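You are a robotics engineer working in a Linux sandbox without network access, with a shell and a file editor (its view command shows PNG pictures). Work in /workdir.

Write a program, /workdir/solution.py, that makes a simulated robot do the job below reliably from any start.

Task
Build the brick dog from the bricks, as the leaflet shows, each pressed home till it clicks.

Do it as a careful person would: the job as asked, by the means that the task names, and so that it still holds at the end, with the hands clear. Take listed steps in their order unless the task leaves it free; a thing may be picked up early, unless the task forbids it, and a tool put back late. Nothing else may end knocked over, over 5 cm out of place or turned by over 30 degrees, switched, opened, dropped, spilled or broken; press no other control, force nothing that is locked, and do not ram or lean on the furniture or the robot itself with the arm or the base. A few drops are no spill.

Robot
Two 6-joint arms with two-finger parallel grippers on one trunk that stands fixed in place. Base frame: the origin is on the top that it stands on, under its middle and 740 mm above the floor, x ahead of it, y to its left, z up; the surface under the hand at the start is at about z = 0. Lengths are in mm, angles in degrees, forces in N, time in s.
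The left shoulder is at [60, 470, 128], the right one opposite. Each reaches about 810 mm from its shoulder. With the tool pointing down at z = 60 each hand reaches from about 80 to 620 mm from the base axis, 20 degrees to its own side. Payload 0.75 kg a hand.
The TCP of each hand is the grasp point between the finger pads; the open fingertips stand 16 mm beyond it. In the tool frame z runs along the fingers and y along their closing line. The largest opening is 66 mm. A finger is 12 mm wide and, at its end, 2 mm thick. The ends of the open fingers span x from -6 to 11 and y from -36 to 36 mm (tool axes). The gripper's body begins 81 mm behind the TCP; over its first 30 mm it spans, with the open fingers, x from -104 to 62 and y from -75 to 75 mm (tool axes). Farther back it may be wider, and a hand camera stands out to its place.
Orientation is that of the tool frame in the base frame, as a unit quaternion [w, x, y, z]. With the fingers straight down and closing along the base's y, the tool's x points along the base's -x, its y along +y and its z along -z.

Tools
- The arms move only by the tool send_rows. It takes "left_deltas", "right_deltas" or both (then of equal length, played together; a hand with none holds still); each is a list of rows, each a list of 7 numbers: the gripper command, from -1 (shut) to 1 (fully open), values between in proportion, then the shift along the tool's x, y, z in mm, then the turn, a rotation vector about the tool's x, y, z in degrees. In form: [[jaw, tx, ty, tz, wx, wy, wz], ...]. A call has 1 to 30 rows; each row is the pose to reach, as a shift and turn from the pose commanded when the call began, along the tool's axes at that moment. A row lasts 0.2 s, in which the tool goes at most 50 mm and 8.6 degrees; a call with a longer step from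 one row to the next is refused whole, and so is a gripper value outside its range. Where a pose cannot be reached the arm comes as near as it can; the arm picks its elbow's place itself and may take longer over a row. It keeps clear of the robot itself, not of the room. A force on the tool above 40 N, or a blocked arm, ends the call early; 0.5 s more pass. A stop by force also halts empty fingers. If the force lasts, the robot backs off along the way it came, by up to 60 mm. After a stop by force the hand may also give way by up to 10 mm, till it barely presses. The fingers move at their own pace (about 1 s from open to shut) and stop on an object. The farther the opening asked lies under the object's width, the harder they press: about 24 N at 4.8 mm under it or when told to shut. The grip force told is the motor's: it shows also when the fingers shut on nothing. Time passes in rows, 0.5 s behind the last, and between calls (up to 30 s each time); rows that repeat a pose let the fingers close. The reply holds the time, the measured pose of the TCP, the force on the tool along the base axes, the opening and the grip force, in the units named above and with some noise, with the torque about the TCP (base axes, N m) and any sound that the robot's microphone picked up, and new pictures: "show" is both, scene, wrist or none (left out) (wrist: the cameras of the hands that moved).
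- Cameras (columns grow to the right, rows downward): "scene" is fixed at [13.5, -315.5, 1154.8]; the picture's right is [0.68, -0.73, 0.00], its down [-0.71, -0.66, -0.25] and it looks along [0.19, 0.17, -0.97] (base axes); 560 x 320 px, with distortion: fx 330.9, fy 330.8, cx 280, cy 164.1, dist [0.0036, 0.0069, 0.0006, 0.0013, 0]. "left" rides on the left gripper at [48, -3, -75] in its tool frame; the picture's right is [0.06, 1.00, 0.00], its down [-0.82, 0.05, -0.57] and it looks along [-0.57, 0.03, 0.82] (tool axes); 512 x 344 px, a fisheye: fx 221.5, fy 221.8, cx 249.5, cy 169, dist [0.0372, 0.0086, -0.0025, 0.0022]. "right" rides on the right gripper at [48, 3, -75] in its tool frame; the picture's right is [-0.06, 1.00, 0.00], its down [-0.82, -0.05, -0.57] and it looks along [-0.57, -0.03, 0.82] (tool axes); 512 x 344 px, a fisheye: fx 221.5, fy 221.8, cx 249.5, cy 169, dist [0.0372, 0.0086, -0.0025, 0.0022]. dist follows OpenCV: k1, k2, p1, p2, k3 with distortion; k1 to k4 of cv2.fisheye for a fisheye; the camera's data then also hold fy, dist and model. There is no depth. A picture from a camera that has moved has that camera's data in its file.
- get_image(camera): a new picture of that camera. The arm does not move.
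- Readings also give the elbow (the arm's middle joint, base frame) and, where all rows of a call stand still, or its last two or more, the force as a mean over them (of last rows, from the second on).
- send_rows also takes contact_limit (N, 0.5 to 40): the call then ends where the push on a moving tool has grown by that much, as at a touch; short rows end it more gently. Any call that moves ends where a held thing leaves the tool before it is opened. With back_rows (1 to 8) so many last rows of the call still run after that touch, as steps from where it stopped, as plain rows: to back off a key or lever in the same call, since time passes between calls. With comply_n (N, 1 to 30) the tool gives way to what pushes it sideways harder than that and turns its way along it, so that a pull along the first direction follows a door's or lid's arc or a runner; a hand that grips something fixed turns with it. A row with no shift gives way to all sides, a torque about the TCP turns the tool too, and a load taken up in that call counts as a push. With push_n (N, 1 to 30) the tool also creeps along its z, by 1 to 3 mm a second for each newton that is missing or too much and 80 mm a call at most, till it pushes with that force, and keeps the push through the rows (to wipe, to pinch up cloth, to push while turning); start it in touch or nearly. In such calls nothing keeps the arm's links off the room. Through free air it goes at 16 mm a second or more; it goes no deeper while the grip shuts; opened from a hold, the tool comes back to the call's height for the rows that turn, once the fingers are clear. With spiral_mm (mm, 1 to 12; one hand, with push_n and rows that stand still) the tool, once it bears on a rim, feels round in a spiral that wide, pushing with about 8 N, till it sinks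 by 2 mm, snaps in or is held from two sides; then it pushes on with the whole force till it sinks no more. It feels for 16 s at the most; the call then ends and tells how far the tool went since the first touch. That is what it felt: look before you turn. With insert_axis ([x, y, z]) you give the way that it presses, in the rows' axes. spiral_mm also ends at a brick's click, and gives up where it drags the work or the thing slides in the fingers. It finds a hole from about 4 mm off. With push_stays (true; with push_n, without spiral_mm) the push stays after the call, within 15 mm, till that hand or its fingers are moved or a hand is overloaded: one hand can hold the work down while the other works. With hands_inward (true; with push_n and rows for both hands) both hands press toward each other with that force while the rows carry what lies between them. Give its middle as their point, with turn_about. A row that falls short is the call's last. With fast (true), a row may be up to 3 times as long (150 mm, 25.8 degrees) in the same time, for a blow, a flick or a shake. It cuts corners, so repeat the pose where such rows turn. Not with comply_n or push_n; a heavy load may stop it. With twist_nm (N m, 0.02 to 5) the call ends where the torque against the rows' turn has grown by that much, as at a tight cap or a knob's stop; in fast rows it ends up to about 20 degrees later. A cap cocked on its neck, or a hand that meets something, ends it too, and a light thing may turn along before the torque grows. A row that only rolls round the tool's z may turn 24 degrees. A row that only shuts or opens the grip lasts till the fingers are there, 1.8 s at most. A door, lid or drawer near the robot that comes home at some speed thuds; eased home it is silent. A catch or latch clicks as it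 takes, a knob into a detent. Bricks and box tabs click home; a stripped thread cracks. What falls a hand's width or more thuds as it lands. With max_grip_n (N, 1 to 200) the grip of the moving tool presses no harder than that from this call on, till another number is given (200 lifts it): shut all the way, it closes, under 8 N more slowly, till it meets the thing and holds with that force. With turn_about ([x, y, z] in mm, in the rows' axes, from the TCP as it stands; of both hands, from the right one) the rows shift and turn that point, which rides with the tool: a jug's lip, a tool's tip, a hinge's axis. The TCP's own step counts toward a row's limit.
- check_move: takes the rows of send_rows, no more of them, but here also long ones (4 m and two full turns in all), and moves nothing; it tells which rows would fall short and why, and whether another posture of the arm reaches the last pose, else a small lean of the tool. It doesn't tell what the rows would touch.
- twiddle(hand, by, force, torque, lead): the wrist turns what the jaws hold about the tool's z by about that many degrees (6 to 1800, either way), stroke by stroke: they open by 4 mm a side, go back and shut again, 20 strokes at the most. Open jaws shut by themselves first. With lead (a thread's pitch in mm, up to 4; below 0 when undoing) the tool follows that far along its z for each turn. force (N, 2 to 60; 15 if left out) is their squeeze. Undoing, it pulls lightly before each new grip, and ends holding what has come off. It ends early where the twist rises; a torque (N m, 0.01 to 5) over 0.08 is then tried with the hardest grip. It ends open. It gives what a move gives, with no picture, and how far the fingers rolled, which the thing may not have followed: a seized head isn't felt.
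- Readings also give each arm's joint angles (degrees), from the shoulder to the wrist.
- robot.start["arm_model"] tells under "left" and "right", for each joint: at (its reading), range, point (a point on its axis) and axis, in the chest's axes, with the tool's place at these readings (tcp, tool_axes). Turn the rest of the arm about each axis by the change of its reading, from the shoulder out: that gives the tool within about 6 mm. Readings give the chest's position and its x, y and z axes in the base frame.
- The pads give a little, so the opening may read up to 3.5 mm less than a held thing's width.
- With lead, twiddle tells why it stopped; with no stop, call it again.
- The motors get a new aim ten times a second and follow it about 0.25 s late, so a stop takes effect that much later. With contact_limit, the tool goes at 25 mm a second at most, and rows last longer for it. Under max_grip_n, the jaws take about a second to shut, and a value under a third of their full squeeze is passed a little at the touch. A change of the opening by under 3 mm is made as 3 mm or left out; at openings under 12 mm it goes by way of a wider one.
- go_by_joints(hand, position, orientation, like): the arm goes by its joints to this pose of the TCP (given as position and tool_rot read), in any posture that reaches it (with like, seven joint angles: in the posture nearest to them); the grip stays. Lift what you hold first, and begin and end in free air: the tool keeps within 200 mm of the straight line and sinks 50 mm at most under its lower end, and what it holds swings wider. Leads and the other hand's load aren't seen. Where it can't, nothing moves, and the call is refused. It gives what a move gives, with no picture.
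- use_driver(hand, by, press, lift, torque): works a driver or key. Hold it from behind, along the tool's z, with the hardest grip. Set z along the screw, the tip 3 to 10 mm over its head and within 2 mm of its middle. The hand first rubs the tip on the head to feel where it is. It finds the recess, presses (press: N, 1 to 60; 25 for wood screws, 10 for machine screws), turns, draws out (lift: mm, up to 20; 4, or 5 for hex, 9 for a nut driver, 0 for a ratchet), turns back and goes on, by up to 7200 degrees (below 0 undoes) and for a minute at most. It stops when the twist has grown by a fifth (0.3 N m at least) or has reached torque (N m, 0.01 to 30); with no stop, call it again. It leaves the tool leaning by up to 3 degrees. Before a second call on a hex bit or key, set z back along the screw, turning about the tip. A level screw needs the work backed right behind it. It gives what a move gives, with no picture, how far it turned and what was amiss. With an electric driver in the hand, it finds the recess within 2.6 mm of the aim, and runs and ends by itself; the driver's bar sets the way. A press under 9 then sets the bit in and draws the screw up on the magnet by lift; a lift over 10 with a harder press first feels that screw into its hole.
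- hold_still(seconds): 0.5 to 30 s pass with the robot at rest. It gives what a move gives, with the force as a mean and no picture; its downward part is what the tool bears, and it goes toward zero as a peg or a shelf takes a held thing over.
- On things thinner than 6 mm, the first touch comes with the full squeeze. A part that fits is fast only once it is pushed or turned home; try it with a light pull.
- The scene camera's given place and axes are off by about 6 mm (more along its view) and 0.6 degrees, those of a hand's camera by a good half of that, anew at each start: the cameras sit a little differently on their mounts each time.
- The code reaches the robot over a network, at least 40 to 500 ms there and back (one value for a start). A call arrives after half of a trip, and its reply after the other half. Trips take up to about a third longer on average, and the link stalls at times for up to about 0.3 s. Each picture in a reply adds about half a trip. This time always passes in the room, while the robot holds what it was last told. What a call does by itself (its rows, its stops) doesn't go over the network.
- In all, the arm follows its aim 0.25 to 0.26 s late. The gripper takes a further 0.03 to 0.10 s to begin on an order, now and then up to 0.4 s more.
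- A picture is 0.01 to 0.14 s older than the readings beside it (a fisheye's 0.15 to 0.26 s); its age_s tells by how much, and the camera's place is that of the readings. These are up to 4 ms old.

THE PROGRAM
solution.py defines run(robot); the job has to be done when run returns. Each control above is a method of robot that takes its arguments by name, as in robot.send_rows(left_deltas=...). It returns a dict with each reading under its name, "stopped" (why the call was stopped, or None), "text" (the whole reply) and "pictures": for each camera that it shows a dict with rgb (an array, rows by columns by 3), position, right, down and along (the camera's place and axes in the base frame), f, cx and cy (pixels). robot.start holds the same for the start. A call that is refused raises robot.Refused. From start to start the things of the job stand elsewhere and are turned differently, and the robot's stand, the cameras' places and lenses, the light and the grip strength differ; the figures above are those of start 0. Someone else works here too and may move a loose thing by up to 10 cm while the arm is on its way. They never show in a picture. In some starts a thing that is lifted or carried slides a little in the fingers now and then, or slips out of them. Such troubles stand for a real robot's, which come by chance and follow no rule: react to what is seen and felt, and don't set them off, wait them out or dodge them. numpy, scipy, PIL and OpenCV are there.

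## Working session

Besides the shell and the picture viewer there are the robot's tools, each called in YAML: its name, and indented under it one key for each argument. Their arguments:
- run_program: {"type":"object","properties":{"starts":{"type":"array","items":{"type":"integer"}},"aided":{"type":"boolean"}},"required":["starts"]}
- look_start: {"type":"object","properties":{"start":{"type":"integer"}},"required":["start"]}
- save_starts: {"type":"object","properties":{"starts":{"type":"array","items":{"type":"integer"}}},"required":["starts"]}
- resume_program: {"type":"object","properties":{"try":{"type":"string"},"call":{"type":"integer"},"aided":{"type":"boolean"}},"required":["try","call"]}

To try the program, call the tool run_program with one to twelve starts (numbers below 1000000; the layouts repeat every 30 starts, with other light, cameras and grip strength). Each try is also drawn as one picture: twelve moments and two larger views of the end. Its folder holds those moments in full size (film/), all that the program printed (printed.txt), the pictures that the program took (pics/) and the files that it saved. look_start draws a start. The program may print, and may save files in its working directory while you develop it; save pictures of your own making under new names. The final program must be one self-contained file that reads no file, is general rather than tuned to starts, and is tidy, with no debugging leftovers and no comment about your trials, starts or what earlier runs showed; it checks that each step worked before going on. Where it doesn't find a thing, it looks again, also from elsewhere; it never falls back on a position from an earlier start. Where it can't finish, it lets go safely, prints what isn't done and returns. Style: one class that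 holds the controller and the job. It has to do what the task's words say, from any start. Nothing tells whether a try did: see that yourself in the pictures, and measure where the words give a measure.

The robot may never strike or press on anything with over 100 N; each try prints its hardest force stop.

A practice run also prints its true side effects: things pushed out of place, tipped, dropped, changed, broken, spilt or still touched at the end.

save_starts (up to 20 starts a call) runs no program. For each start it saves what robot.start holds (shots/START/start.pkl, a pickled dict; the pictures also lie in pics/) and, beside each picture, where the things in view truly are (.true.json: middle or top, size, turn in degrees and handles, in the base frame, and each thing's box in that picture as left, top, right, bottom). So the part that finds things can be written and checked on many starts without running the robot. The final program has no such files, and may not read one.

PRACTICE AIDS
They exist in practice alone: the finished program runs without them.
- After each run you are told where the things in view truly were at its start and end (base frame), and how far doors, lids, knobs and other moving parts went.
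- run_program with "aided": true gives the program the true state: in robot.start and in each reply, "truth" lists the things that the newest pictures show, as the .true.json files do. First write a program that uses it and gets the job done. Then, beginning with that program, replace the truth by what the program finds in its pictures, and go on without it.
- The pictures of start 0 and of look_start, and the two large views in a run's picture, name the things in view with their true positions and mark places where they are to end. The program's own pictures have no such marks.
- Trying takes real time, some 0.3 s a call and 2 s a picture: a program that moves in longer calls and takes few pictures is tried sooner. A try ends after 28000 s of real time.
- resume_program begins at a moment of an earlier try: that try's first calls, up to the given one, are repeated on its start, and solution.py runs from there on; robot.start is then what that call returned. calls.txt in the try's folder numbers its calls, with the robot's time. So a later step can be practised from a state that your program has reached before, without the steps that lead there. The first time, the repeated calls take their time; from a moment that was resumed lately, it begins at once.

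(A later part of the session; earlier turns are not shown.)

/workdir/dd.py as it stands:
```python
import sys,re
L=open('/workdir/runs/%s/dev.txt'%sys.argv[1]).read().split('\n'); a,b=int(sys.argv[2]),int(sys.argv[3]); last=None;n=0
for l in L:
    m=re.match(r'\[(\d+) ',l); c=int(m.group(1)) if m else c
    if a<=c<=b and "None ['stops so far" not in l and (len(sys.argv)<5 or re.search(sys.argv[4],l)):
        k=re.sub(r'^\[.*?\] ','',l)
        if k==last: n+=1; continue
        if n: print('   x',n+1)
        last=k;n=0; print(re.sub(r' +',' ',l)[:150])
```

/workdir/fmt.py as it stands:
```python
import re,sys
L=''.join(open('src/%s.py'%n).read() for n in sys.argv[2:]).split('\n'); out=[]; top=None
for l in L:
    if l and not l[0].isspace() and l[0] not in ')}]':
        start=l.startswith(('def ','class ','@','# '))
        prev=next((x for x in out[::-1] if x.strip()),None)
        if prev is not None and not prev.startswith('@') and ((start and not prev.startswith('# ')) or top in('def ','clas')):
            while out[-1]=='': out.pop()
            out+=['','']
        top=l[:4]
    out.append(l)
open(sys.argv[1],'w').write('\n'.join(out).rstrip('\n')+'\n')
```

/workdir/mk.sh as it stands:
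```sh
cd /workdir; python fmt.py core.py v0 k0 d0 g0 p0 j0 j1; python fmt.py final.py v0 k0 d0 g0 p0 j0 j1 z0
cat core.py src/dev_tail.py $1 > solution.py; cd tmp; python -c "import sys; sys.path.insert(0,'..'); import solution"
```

```bash
cd /workdir; cat src/j0.py
```

```text
# The soft arms. An arm's errors: six joint offsets, the sag of two joints, and a twist each at the tool and at the base.

ARM_SPREAD = np.array([1.5, 1.5, 1.5, 2, 2, 2.5, 1, 1, 0.7, 0.7, 0.7, 0.2, 0.2, 0.3, 2, 2, 2, 0.4, 0.4, 0.5])
ARM_DRIFT = np.r_[0.03, 0.03, 0.04, 0.06, 0.06, 0.06, np.zeros(8), 0.15, 0.15, 0.15, 0, 0, 0]
SIGHT_NOISE = np.diag(np.array([0.15, 0.15, 0.3, 0.12, 0.12, 0.08]) ** 2)
DITHER = np.array([0.3, 0, 0.8, 0.5, 0.5, 0.5])
STIFFNESS = np.array([4900, 4900, 4900, 2500, 2500, 2500])  # N mm per degree
HOVER = 5.5  # how high over its landing place the hand is shaken, so that it doesn't rub on the studs
DETOUR = 4.0  # what it is worth, in the planner's costs, to save putting a brick down and taking it anew
SMALLEST_AREA = 350  # square mm; a smaller patch that is wholly in view is a shadow or a glint
MOST_ROWS, MOST_SURVEYS, MOST_ATTEMPTS = 22, 8, 30
SURVEY_ROWS = {'left': (110, 340), 'right': (-110, -320, -500)}
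SURVEY_VIEWS = ((290, 6), (330, 24), (230, -8), (230, -30))

def bend(chain, q, errors):
    out = q + errors[:6]
    out[1:3] += errors[6:8] * forward(chain, q)[1][2, 1:3] * 180 / np.pi / 400
    return out

def true_tool(chain, q, errors):
    return from_twist(errors[14:]) @ forward(chain, bend(chain, q, errors))[0] @ from_twist(errors[8:14])

def slopes(function, x, step=0.01):
    y = function(x)
    return np.array([(function(x + d) - y) / step for d in np.eye(len(x)) * step]).T

def resting_lead(chain, q, rising=0):
    """How far the command has to lead the joints to bear the arm's weight, and the shoulder's friction going up or down."""
    lever = np.abs(forward(chain, q)[1][2, 1:3]) * 180 / np.pi
    return np.array([0, -0.0022 * lever[0] * (1 + 0.55 * rising), -0.0013 * lever[1], 0, 0, 0])

def joint_path(chain, start, goal, pace):
    motions = [forward(chain, q)[1] @ (goal - start) for q in (start, goal)]
    gap, twist = (max(np.linalg.norm(motion[part]) for motion in motions) for part in (slice(3), slice(3, 6)))
    count = int(np.ceil(max(gap / pace, twist / min(7.5, pace / 2)) - 1e-3))
    return list(np.linspace(start, goal, count + 1)[1:])

class Setback(Exception):
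    """Something that another attempt may put right."""

class Defeat(Exception):
    """Something that further attempts will not put right."""

class BrickDog:
    """The controller and the job."""

    def __init__(self, robot):
        self.robot, self.steps = robot, leaflet_steps()
        self.state, self.cov = np.zeros(0), np.zeros((0, 0))
        self.dog, self.dog_seen, self.loose, self.fallen = None, False, [], None
        self.feet, self.walls, self.surveys, self.unheard = [], [], 0, []
        self.joints = self.clicks = self.pops = self.pushes = 0
        start = robot.start
        chest = pose(start['chest position'], Rotation.from_matrix(np.array(start['chest axes'], float).T).as_matrix())
        self.arms = [Record(hand=hand, side=side, chain=make_chain(start['arm_model'][hand], chest), jaw=1.0, q=None,
                            held=None, exact=False, parked=False, slots=self.add_state(np.zeros(20), ARM_SPREAD))
                     for hand, side in (('left', 1), ('right', -1))]
        self.read(start)
        for arm in self.arms:
            view = make_view(start['pictures'][arm.hand])
            arm.mount = inverse(fit_fingers(view, inverse(view.camera) @ arm.reading, arm.width).T)
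            arm.command = arm.q.copy()

    # Belief: one Kalman filter holds the errors of both arms and the places of all things.

    def add_state(self, values, spread):
        slots = len(self.state) + np.arange(len(values))
        self.state, self.cov = np.r_[self.state, values], np.pad(self.cov, (0, len(values)))
        self.cov[slots, slots] = np.square(spread)
        return slots

    def listen(self, reply):
        """Takes in a reply's sounds: a click makes a joint, a pop undoes one."""
        heard = ' '.join(re.findall('heard:.*', reply.get('text', '')))
        clicks, pops = heard.count('click'), heard.count('pop')
        self.joints, self.clicks, self.pops = self.joints + clicks - pops, self.clicks + clicks, self.pops + pops
        return reply

    def read(self, reply):
        self.pictures = dict(self.listen(reply).get('pictures') or {})
        for arm in self.arms:
            arm.reading = quaternion_pose(reply[arm.hand + '_position'], reply[arm.hand + '_tool_rot'])
            arm.width, arm.push = reply[arm.hand + '_grip_width'], reply[arm.hand + '_wrist_force'][2]
            told = np.array(reply[arm.hand + '_joint angles'], float)[JOINTS]
            q = solve_joints(arm.chain, arm.reading, told)
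            q = told if q is None or np.abs(q - told).max() > 1 else q
            if arm.q is not None:
                self.cov[arm.slots, arm.slots] += ARM_DRIFT ** 2 * np.linalg.norm(q - arm.q) / 30
            arm.q = q

    def tool(self, arm, q=None):
        return true_tool(arm.chain, arm.q if q is None else q, self.state[arm.slots])

    def place_of(self, thing):
        """The thing's frame on the table."""
        x, y, yaw = self.state[thing.slots]
        return flat(x, y, 0, yaw)

    def pose_of(self, thing):
        """The brick's own frame, which differs from its place only where it lies askew."""
        return self.place_of(thing) @ thing.parts[0][1]

    def set_place(self, thing, place, spread=15.0):
        self.state[thing.slots] = [*place[:2, 3], heading(place)]
        self.cov[thing.slots], self.cov[:, thing.slots] = 0, 0
        self.cov[thing.slots, thing.slots] = spread ** 2

    def set_askew(self, thing, T):
        T = raised(T, max(0, -apply(T, hull_points(thing.kind))[:, 2].min()))
        self.set_place(thing, pose(apply(T, mass_centre(thing.kind))), 1.0)
        thing.askew, thing.parts = True, [(shape(thing.kind), inverse(self.place_of(thing)) @ T)]

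    def new_thing(self, kind, place):
        thing = Record(kind=kind, parts=[(shape(kind), UPRIGHT)], slots=self.add_state(np.zeros(3), 1), askew=False,
                       known=False, fresh=False, noticed=False, votes={}, misfits={}, detail=0.0, looks=0, banned=set())
        self.set_place(thing, place)
        return thing

    def forget(self, thing):
        self.loose = [other for other in self.loose if other is not thing]

    def gap_to(self, thing, point):
        return np.linalg.norm(self.state[thing.slots[:2]] - point[:2])

    def prediction(self, arm, thing):
        """Where the camera should see the thing, and how that depends on the belief."""
        def seen(x):
            return inverse(true_tool(arm.chain, arm.q, x[:20]) @ arm.mount) @ flat(x[20], x[21], 0, x[22])
        slots = np.r_[arm.slots, thing.slots]
        T = seen(self.state[slots])
        A = slopes(lambda x: to_twist(inverse(T) @ seen(x)), self.state[slots])
        return Record(T=T, A=A, slots=slots, S=A @ self.cov[np.ix_(slots, slots)] @ A.T)

    def update(self, arm, view, thing, fit):
        """Takes in a fitted pose. One far from the belief means that the thing was moved."""
        if thing.askew:
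            self.set_askew(thing, view.camera @ fit.T @ thing.parts[0][1])
            return True
        before = self.state.copy(), self.cov.copy()
        for _ in range(2):
            expected = self.prediction(arm, thing)
            S = expected.S + 2 * np.linalg.inv(fit.H) + SIGHT_NOISE
            surprise = to_twist(inverse(expected.T) @ fit.free)
            if surprise @ np.linalg.solve(S, surprise) < 36:
                gain = self.cov[:, expected.slots] @ expected.A.T @ np.linalg.inv(S)
                self.state += gain @ surprise
                self.cov -= gain @ S @ gain.T
                view.camera = self.tool(arm) @ arm.mount
                thing.seen = view.camera @ fit.T
                return True
            self.set_place(thing, view.camera @ fit.T)
        self.state, self.cov = before
        return False

    # Seeing

    def look(self, arm):
        picture = self.pictures.pop(arm.hand, None) or self.listen(self.robot.get_image(camera=arm.hand))['pictures'][arm.hand]
        return make_view(picture, self.tool(arm) @ arm.mount)

    def firm_parts(self, thing):
        """The parts whose places are sure: of the dog, only those that have clicked."""
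        return thing.parts[:max(self.joints, 0) + 1]

    def covers(self, arm, T, thing=None):
        """What may hide a thing whose pose in the camera's frame is T, in the thing's frame."""
        tool = inverse(T) @ inverse(arm.mount)
        covers = finger_covers(tool, arm.width)
        if arm.held and arm.held is not thing:
            covers.append((shape(arm.held.kind), tool @ arm.grip))
        if self.dog and self.dog is thing:
            covers += thing.parts[len(self.firm_parts(thing)):]
        elif self.dog:
            dog = tool @ inverse(self.tool(arm)) @ self.place_of(self.dog)
            covers += [(s, dog @ place) for s, place in self.dog.parts[1:]]
        return covers

    def measure(self, arm, view, thing, T, slack=None):
        """Fits the thing from the pose T in the camera's frame; with slack (mm), also from where its colours lie."""
        upright = np.sqrt(np.diag(self.prediction(arm, thing).S)[2:5]) + [0.7, 0.4, 0.4] + 1.5 * thing.askew
        starts, parts = [T], self.firm_parts(thing)
        if slack is not None:
            starts.append(fit_borders(view, T, parts, self.covers(arm, T, thing), (slack, slack, *upright, slack)).T)
        fits = [fit_edges(view, start, parts, self.covers(arm, start, thing), (5, 5, *upright, 5)) for start in starts]
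        return max(fits, key=lambda fit: fit.match)

    def sight(self, arm, view, thing, looseness=0.1):
        """Finds a known thing near its believed place."""
        self.cov[thing.slots, thing.slots] += looseness ** 2
        expected = self.prediction(arm, thing)
        fit = self.measure(arm, view, thing, expected.T, 4 + 2 * np.sqrt(expected.S[0, 0] + expected.S[1, 1]))
        least = 40 if thing is not self.dog else 150 if fit.match > 0.5 else 300
        return fit.match > 0.35 and fit.count > least and self.update(arm, view, thing, fit)

    def check_grip(self, arm, view):
        """Measures how the brick sits in the fingers. It can slide and turn only between the pads."""
        if arm.width < arm.held.width - 6:
            self.lose(arm)
            raise Setback('the brick has left the fingers')
        s = shape(arm.held.kind)
        centre = pose(apply(arm.grip, UP * s.height / 2))
        parts = [(s, inverse(centre) @ arm.grip)]

        def fit_from(x, z, tilt, give):
            guess = centre @ pose((x, 0, z), turn(y=tilt))
            spread = (4 * give, 1, 4 * give, 1, 6 * give, 4 if s.form == 'round' else 1)
            T = inverse(arm.mount) @ guess
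            return fit_edges(view, T, parts, self.covers(arm, T, arm.held), spread)
        best = fit_from(0, 0, 0, 0.3)
        for wanted, margin, tilts in ((arm.held.match - 0.05, 0.025, (0, -12, 12)), (0.37, 0.1, range(-84, 85, 14))):
            if best.match < wanted:
                fits = [fit_from(x, z, tilt, 1) for x, z, tilt in product((0, -4, 4), (0, -3, 4), tilts)]
                other = max(fits, key=lambda fit: fit.match * (fit.count > 0.6 * best.count))
                best = other if other.match > best.match + margin else best
        arm.grip, arm.held.match = arm.mount @ best.T @ parts[0][1], best.match
        return best

    def hidden(self, arm, view, parts=()):
        """The pixels behind the fingers, the held brick and the given parts of the dog."""
        tool = self.tool(arm)
        hulls = [apply(tool, hull) for hull in finger_hulls(arm.width)]
        if arm.held:
            hulls.append(apply(tool @ arm.grip, hull_points(arm.held.kind)))
        return shadow_mask(view, hulls + [apply(self.place_of(self.dog) @ place, hull_points(s.kind)) for s, place in parts])

    def spot_dog(self, arm, view, looseness=0.1):
        if self.dog and is_below(view, self.place_of(self.dog)[:3, 3]) and self.sight(arm, view, self.dog, looseness):
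            return True
        guess = plate_guess(view, self.hidden(arm, view))
        if guess is None or guess.share < 0.3 or not is_below(view, np.array([guess.x, guess.y])):
            return False
        dog = self.dog or self.new_thing('base', flat(guess.x, guess.y, 0, guess.yaw))
        known = self.state[dog.slots[2]]
        yaw = known + wrap(guess.yaw - known, 180)
        fits = [self.measure(arm, view, dog, inverse(view.camera) @ flat(guess.x, guess.y, 0, yaw + half), 15)
                for half in (0, 180)[:len(dog.parts)]]
        fit = max(fits, key=lambda fit: fit.match)
        if fit.match > 0.35 and fit.count > 600 and self.update(arm, view, dog, fit):
            self.dog = dog
            return True
        return False

    def foot(self):
        """The x of the leaflet's foot, once a survey has found it."""
        return self.feet[0][0] if self.feet else None

    def scan(self, arm):
        """Takes a picture and brings the list of loose bricks up to date."""
        view = self.look(arm)
        self.dog_seen |= self.spot_dog(arm, view)
        view.arm, view.hidden = arm, self.hidden(arm, view, self.dog.parts if self.dog else ())
        for thing in self.loose:
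            thing.fresh = thing.noticed = False
        for blob in sorted(blobs(view, view.hidden, self.foot()), key=lambda blob: blob.cut):
            self.note_blob(arm, view, blob)
        self.loose = [thing for thing in self.loose if thing.fresh or thing.askew or not self.is_gone(view, thing)]
        return view

    def is_gone(self, view, thing):
        place = self.place_of(thing)
        others = [body for other in self.loose if other is not thing and (other.fresh or other.known > thing.known)
                  for body in self.solids_of(other)]
        if distances(others + self.fixtures()[1:], apply(place, UP[None] * 6)).min() < (0 if thing.known else 11):
            return True
        uv = project(view, apply(inverse(view.camera) @ place, box_surface([(-8, 8), (-8, 8), (6, shape(thing.kind).height)], 4)))
        in_view = sample(view.usable * (view.hidden == 0).astype(np.uint8), uv, cv2.INTER_NEAREST).all()
        if thing.noticed or not in_view or not is_below(view, place[:3, 3]):
            return False
        return sample(view.colour[CHANNEL['wood']], uv).mean() > 0.8

    def may_be_brick(self, view, centre):
        near = min(np.linalg.norm((centre - arm.chain.shoulder)[:2]) for arm in self.arms)
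        return is_below(view, centre) and centre[0] > -70 and centre[1] > -790 and near < 760 and distances(self.fixtures(), centre[None]).min() > 3

    def note_blob(self, arm, view, blob):
        centre, whole = blob.point, blob.cut < 0.05
        if not self.may_be_brick(view, centre) or (whole and blob.area < SMALLEST_AREA):
            return
        thing = min((t for t in self.loose if family(t.kind) == blob.colours and not (whole and t.fresh)),
                    key=lambda t: self.gap_to(t, centre), default=None)
        if thing is None or self.gap_to(thing, centre) > (28 if whole and thing.known and not thing.askew else 45):
            thing = self.new_thing(next(k for k in KINDS if KINDS[k][0] in blob.colours and KINDS[k][1] < 4), pose(centre))
            self.loose.append(thing)
        thing.noticed = True
        if not whole or thing.askew:
            return
        upright = np.sqrt(np.diag(self.prediction(arm, thing).S)[2:5]) + [1, 0.5, 0.5]
        guesses = identify(view, blob, self.covers(arm, inverse(view.camera)), (5, 5, *upright, 5))
        thing.detail = max(thing.detail, blob.detail)
        thing.misfits = {kind: min(misfit, thing.misfits.get(kind, np.inf)) for kind, misfit in blob.misfits.items()}
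        for kind in {g.kind for g in guesses}:
            lag = guesses[0].score - max(g.score for g in guesses if g.kind == kind)
            thing.votes[kind] = thing.votes.get(kind, 0) + blob.detail ** 4 * np.exp(-2 * lag)
        best = next((g for g in guesses if g.kind == max(thing.votes, key=thing.votes.get)), None)
        if best is None:
            return
        offset = self.state[thing.slots[2]] - heading(best.place)
        place = best.place @ flat(0, 0, 0, offset - wrap(offset, symmetry(best.kind)))
        if not thing.known or thing.kind != best.kind:
            thing.kind, thing.parts, thing.known = best.kind, [(shape(best.kind), UPRIGHT)], True
            self.set_place(thing, place)
        fit = self.measure(arm, view, thing, inverse(view.camera) @ place)
        thing.fresh = fit.count > 0 and self.update(arm, view, thing, fit)

    # Room to move

    def fixtures(self):
        """The table, the camera's pole, the arms' bases, the walls and the leaflet."""
        solids = [TABLE, solid(UPRIGHT, (POLE, POLE), 2000, POLE), solid(UPRIGHT, (48, 48), 50, 48)]
        for arm in self.arms:
            solids += [solid(flat(*arm.chain.shoulder[:2], 0, yaw), (100, 41), 15) for yaw in (0, 45, 90, 135)]
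            solids += [solid(flat(*arm.chain.shoulder[:2], 0, 0), (r, r), top, r) for r, top in ((66, 70), (52, 170))]
        return solids + self.walls + [leaflet_solid(*foot) for foot in self.feet]

    def solids_of(self, thing):
        return [body for s, part in thing.parts for body in part_solids(s, self.place_of(thing) @ part)]

    def obstacles(self, skip=None, later=()):
        """Everything that the hand has to stay clear of, with the given steps already built."""
        things = [thing for thing in self.loose if thing is not skip and thing.detail > 0] + [self.dog] * bool(self.dog)
        solids = [body for thing in things for body in self.solids_of(thing)]
        solids += [body for step in later for body in part_solids(shape(step.kind), self.place_of(self.dog) @ step.site)]
        return solids + self.fixtures()

    def elbow_room(self, arm, q):
        return distances([TABLE] + self.walls, elbow_of(arm.chain, q)[None]).min() - ELBOW

    def joints_for(self, arm, target, seed=None):
        """Joints that truly bring the hand to a pose, or None if it is too far or the pole or a wall is in the arm's way."""
        errors = self.state[arm.slots]
        target = inverse(from_twist(errors[14:])) @ target @ inverse(from_twist(errors[8:14]))
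        span = apply(target, -WRIST * UP) - arm.chain.shoulder
        links = arm.chain.shoulder[:2] + np.linspace(0, 1, 25)[:, None] * span[:2]
        if np.linalg.norm(span) > STRETCH or np.linalg.norm(links, axis=1).min() < POLE + 48:
            return None
        bent = solve_joints(arm.chain, target, seed)
        if bent is None:
            return None
        q = bent - errors[:6]
        q += bent - bend(arm.chain, q, errors)
        within = (q > arm.chain.limits[:, 0] + 2.5).all() and (q < arm.chain.limits[:, 1] - 2.5).all()
        return q if within and self.elbow_room(arm, q) > 0 else None

    def over(self, arm, tool, height):
        """A pose so far above another. Near the arm's base it also lies farther out along the fingers' pads,
        as far as the walls leave room."""
        out, along = (tool[:3, 3] - arm.chain.shoulder) * [1, 1, 0], unit(np.cross(tool[:3, 1], UP))
        for slant in (0.7, 0.35, 0, -0.35) if np.linalg.norm(out) < 175 else ():
            rise = UP + slant * np.sign(along @ out) * along
            if clearance([TABLE] + self.walls, pose(80 * rise) @ tool, hand_points(OPENING)) > 0:
                return pose(height * rise) @ tool
        return raised(tool, height)

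    def allowed(self, arm, target, heights=(0,)):
        """Near its own base, asks whether the arm may go to a pose and so far above it, with a little to spare."""
        inward = (arm.chain.shoulder - target[:3, 3]) * [1, 1, 0]
        for height in heights if np.linalg.norm(inward) < 215 else ():
            q = self.joints_for(arm, pose(3 * unit(inward)) @ self.over(arm, target, height))
            if q is None:
                return False
            row = to_twist(inverse(forward(arm.chain, arm.command)[0]) @ forward(arm.chain, q)[0])
            reply = self.listen(self.robot.check_move(**{arm.hand + '_deltas': [[arm.jaw, *row.tolist()]]}))
            if 'no clear posture' in reply['text']:
                return False
        return True

    def reach(self, arm, target, seed=None, pivot=None):
        """Joints for the target, leaning about the pivot as far as the arm's length or its elbow makes it necessary."""
        pivot = target[:3, 3] if pivot is None else pivot
        outward = unit((pivot - arm.chain.shoulder) * [1, 1, 0])
        for lean in sorted(range(45, -25, -3), key=abs):
            q = self.joints_for(arm, turned_about(target, pivot, turn(*np.cross(outward, UP) * lean)), seed)
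            if q is not None:
                return q
        raise Setback('a pose is out of reach')

    # Moving

    def play(self, arm, path, show=False):
        """Sends joint poses as rows. Returns False if the call was cut short."""
        for first in range(0, len(path), MOST_ROWS):
            part = path[first:first + MOST_ROWS]
            back = inverse(forward(arm.chain, arm.command)[0])
            rows = [[arm.jaw, *to_twist(back @ forward(arm.chain, q)[0]).tolist()] for q in part]
            pictures = 'wrist' if show and first + MOST_ROWS >= len(path) else 'none'
            reply = self.robot.send_rows(**{arm.hand + '_deltas': rows}, show=pictures)
            self.read(reply)
            arm.command, arm.parked = part[-1].copy(), False
            if reply['stopped'] or 'out of reach' in reply['text']:
                arm.command, arm.exact = arm.q.copy(), False
                if arm.held and 'left the tool' in reply['text']:
                    self.lose(arm)
                    raise Setback('the brick has slipped out of the fingers')
                return False
        return True

    def synchronise(self, arm):
        """After a stop the commanded pose is known only roughly; a move by joints sets it anew."""
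        q = arm.q + resting_lead(arm.chain, arm.q)
        T = forward(arm.chain, q)[0]
        x, y, z, w = Rotation.from_matrix(T[:3, :3]).as_quat().tolist()
        self.read(self.robot.go_by_joints(hand=arm.hand, position=T[:3, 3].tolist(), orientation=[w, x, y, z],
                                          like=np.insert(q, 2, 0).tolist()))
        arm.command, arm.exact = q, True

    def has_strayed(self, arm, q):
        """Near its force limit the robot may take the measured pose for its command, and doesn't always say so."""
        gap = pose_gap(forward(arm.chain, q)[0], arm.reading)
        strayed = np.linalg.norm(gap[:3]) > 20 or np.linalg.norm(gap[3:]) > 3.5
        if strayed:
            arm.command, arm.exact = arm.q + resting_lead(arm.chain, arm.q), False
        return strayed

    def follow(self, arm, waypoints, pace=35.0, show=False):
        path = [arm.command]
        for last, q in zip([arm.q] + waypoints, waypoints):
            path += joint_path(arm.chain, path[-1], q + resting_lead(arm.chain, q, np.sign(last[1] - q[1])), pace)
        arm.lead = resting_lead(arm.chain, waypoints[-1], -1)
        if not self.play(arm, path[1:] + path[-1:], show):
            raise Setback('a move was stopped')
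        if arm.exact and self.has_strayed(arm, waypoints[-1]):
            raise Setback('the arm is not where it was sent')

    def load_points(self, arm):
        points = hand_points(max(arm.width, (arm.jaw + 1) * OPENING / 2))
        return np.vstack([points, apply(arm.grip, brick_points(arm.held.kind))]) if arm.held else points

    def via(self, arm, q, height, nearest=0, farthest=999, ahead=-999):
        """The pose of q, raised to a height, drawn ahead of the pole and to a distance from the shoulder, if that can be."""
        T = self.tool(arm, q)
        point = np.maximum(T[:3, 3], (ahead, -999, height))
        out = (point - arm.chain.shoulder) * [1, 1, 0]
        point += unit(out) * (np.clip(np.linalg.norm(out), nearest, farthest) - np.linalg.norm(out))
        try:
            return self.reach(arm, pose(point, T[:3, :3]), q)
        except Setback:
            return q

    def route(self, arm, goal):
        """The lowest way to the goal with room to spare, so that whatever slips falls only a little."""
        def room(q):
            return np.r_[rooms(solids, self.tool(arm, q), points), self.elbow_room(arm, q) + 10]

        def shortfalls(waypoints, wanted):
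            path = [q for a, b in zip(waypoints, waypoints[1:]) for q in joint_path(arm.chain, a, b, 25)] + waypoints[-1:]
            least = np.min([room(q) for q in path], 0)
            return (wanted - least).max(), (np.minimum(wanted, 3) - least).max()
        solids, points, best = self.obstacles(), self.load_points(arm), None
        at_ends = [np.minimum(room(q) - 2, 20) for q in (arm.q, goal)]
        on_high = np.minimum(np.min([room(self.via(arm, q, 200)) for q in (arm.q, goal)], 0) - 2, 20)
        for height in (65, 90, 120, 150, 180, 210, 240):
            up, back = ([q] + [self.via(arm, q, h) for h in (height / 2 + 10, height)] for q in (arm.q, goal))
            ends = shortfalls(up, at_ends[0]), shortfalls(back, at_ends[1])
            for bounds in ((200,), (230, 420), (230, 520, 170), (280, 320)):
                across = [up[-1]] + [self.via(arm, q, height, *bounds) for q in (arm.q, goal)] + [back[-1]]
                short, danger = np.max([*ends, shortfalls(across, on_high)], 0)
                if best is None or short + 3 * max(danger, 0) < best.cost - 1:
                    best = Record(cost=short + 3 * max(danger, 0), danger=danger, waypoints=up[1:] + across[1:3] + back[::-1])
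                if best.cost <= 1:
                    return best.waypoints
        if best.danger > 5:
            raise Setback('there is no free way')
        return best.waypoints

    def travel(self, arm, goal, show=True):
        for other in self.arms:
            if other is not arm:
                self.park(other)
        self.go(arm, goal, show)

    def go(self, arm, goal, show=False):
        self.follow(arm, self.route(arm, goal), 28.0 if arm.held else 40.0, show and arm.exact)
        if not arm.exact:
            self.synchronise(arm)
            self.follow(arm, [goal], show=show)

    def park(self, arm):
        if not arm.parked:
            self.go(arm, self.reach(arm, down(280, 450 * arm.side, 230, 0)))
            arm.parked = True
```

```bash
cd /workdir; python dd.py 047_start100 102 112 | cut -c1-220 | head -50; echo; python dd.py 047_start104 153 160 | cut -c1-220 | head -40; echo; grep -A25 Traceback runs/047_start109/dev.txt | cut -c1-160 | tail -12
```

```text
[102 267] grip 0.55 541 [ 2.23 0.07 -0.88 -0.13 0.46 -3.34]
[102 267] HELD white 2x8 31.0 [ 0.01 -0. -1. ] [ 4.63 0.07 22.74] 0.55 True
[102 267] put down white 2x8 
[106 281] settle 16.1 2 [ 1.01 7.42 -16.06 2.16 0.25 0.09] [-2.6, 9.7, 21.5] [-0.25, 0.28, 0.03] [-0.21 1.05 0.82 -0.12 -0.13 -0.05]
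[107 284] SETBACK something lies under the white 2x8
[107 284] put down white 2x8 
[108 288] grip 0.70 544 [ 2.94 0.08 0.99 0.23 14.54 3.18]

[153 423] grip 0.60 263 [ 8.42 0.06 -1.1 -0.11 -0.11 -0.05]
[153 423] HELD orange 2x3 30.7 [-0. -0. -1.] [10.83 0.06 22.37] 0.6 True
[153 423] put down orange 2x3 
[157 438] settle 6.9 2 [-3.15 3.95 -6.91 0.98 0.88 0.72] [7.1, -7.9, 14.9] [0.53, 0.13, -0.06] [-0.02 0.47 0.47 0.04 0.16 0.38]
[158 440] SETBACK something lies under the orange 2x3
[158 440] put down orange 2x3 
[159 446] grip 0.51 266 [ 2.09 0.35 -7.96 -1.07 37.65 -0.01]

    self.build()
    ~~~~~~~~~~^^
  File "solution.py", line 2331, in build
    if a.held: self.put_down(a,step)
               ~~~~~~~~~~~~~^^^^^^^^
  File "solution.py", line 2279, in put_down
    super().put_down(arm,step); self.say('  at',self.tool(arm)[:3,3])
    ~~~~~~~~~~~~~~~~^^^^^^^^^^
  File "solution.py", line 1928, in put_down
    raise Setback('the place on the table is not free')
<run_path>.Setback: the place on the table is not free
```

```bash
cd /workdir; export OMP_NUM_THREADS=1 OPENBLAS_NUM_THREADS=1; sh mk.sh; rm -rf src_ok048; cp -r src src_ok048; cp final.py tmp/final_048.py; wc -l final.py solution.py; tail -5 final.py; grep -c "_grasps=grasps" solution.py
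```

```text
  2196 final.py
  2310 solution.py
  4506 total
            print('Not finished: %s.' % defeat)


def run(robot):
    BrickDog(robot).work()
0
```

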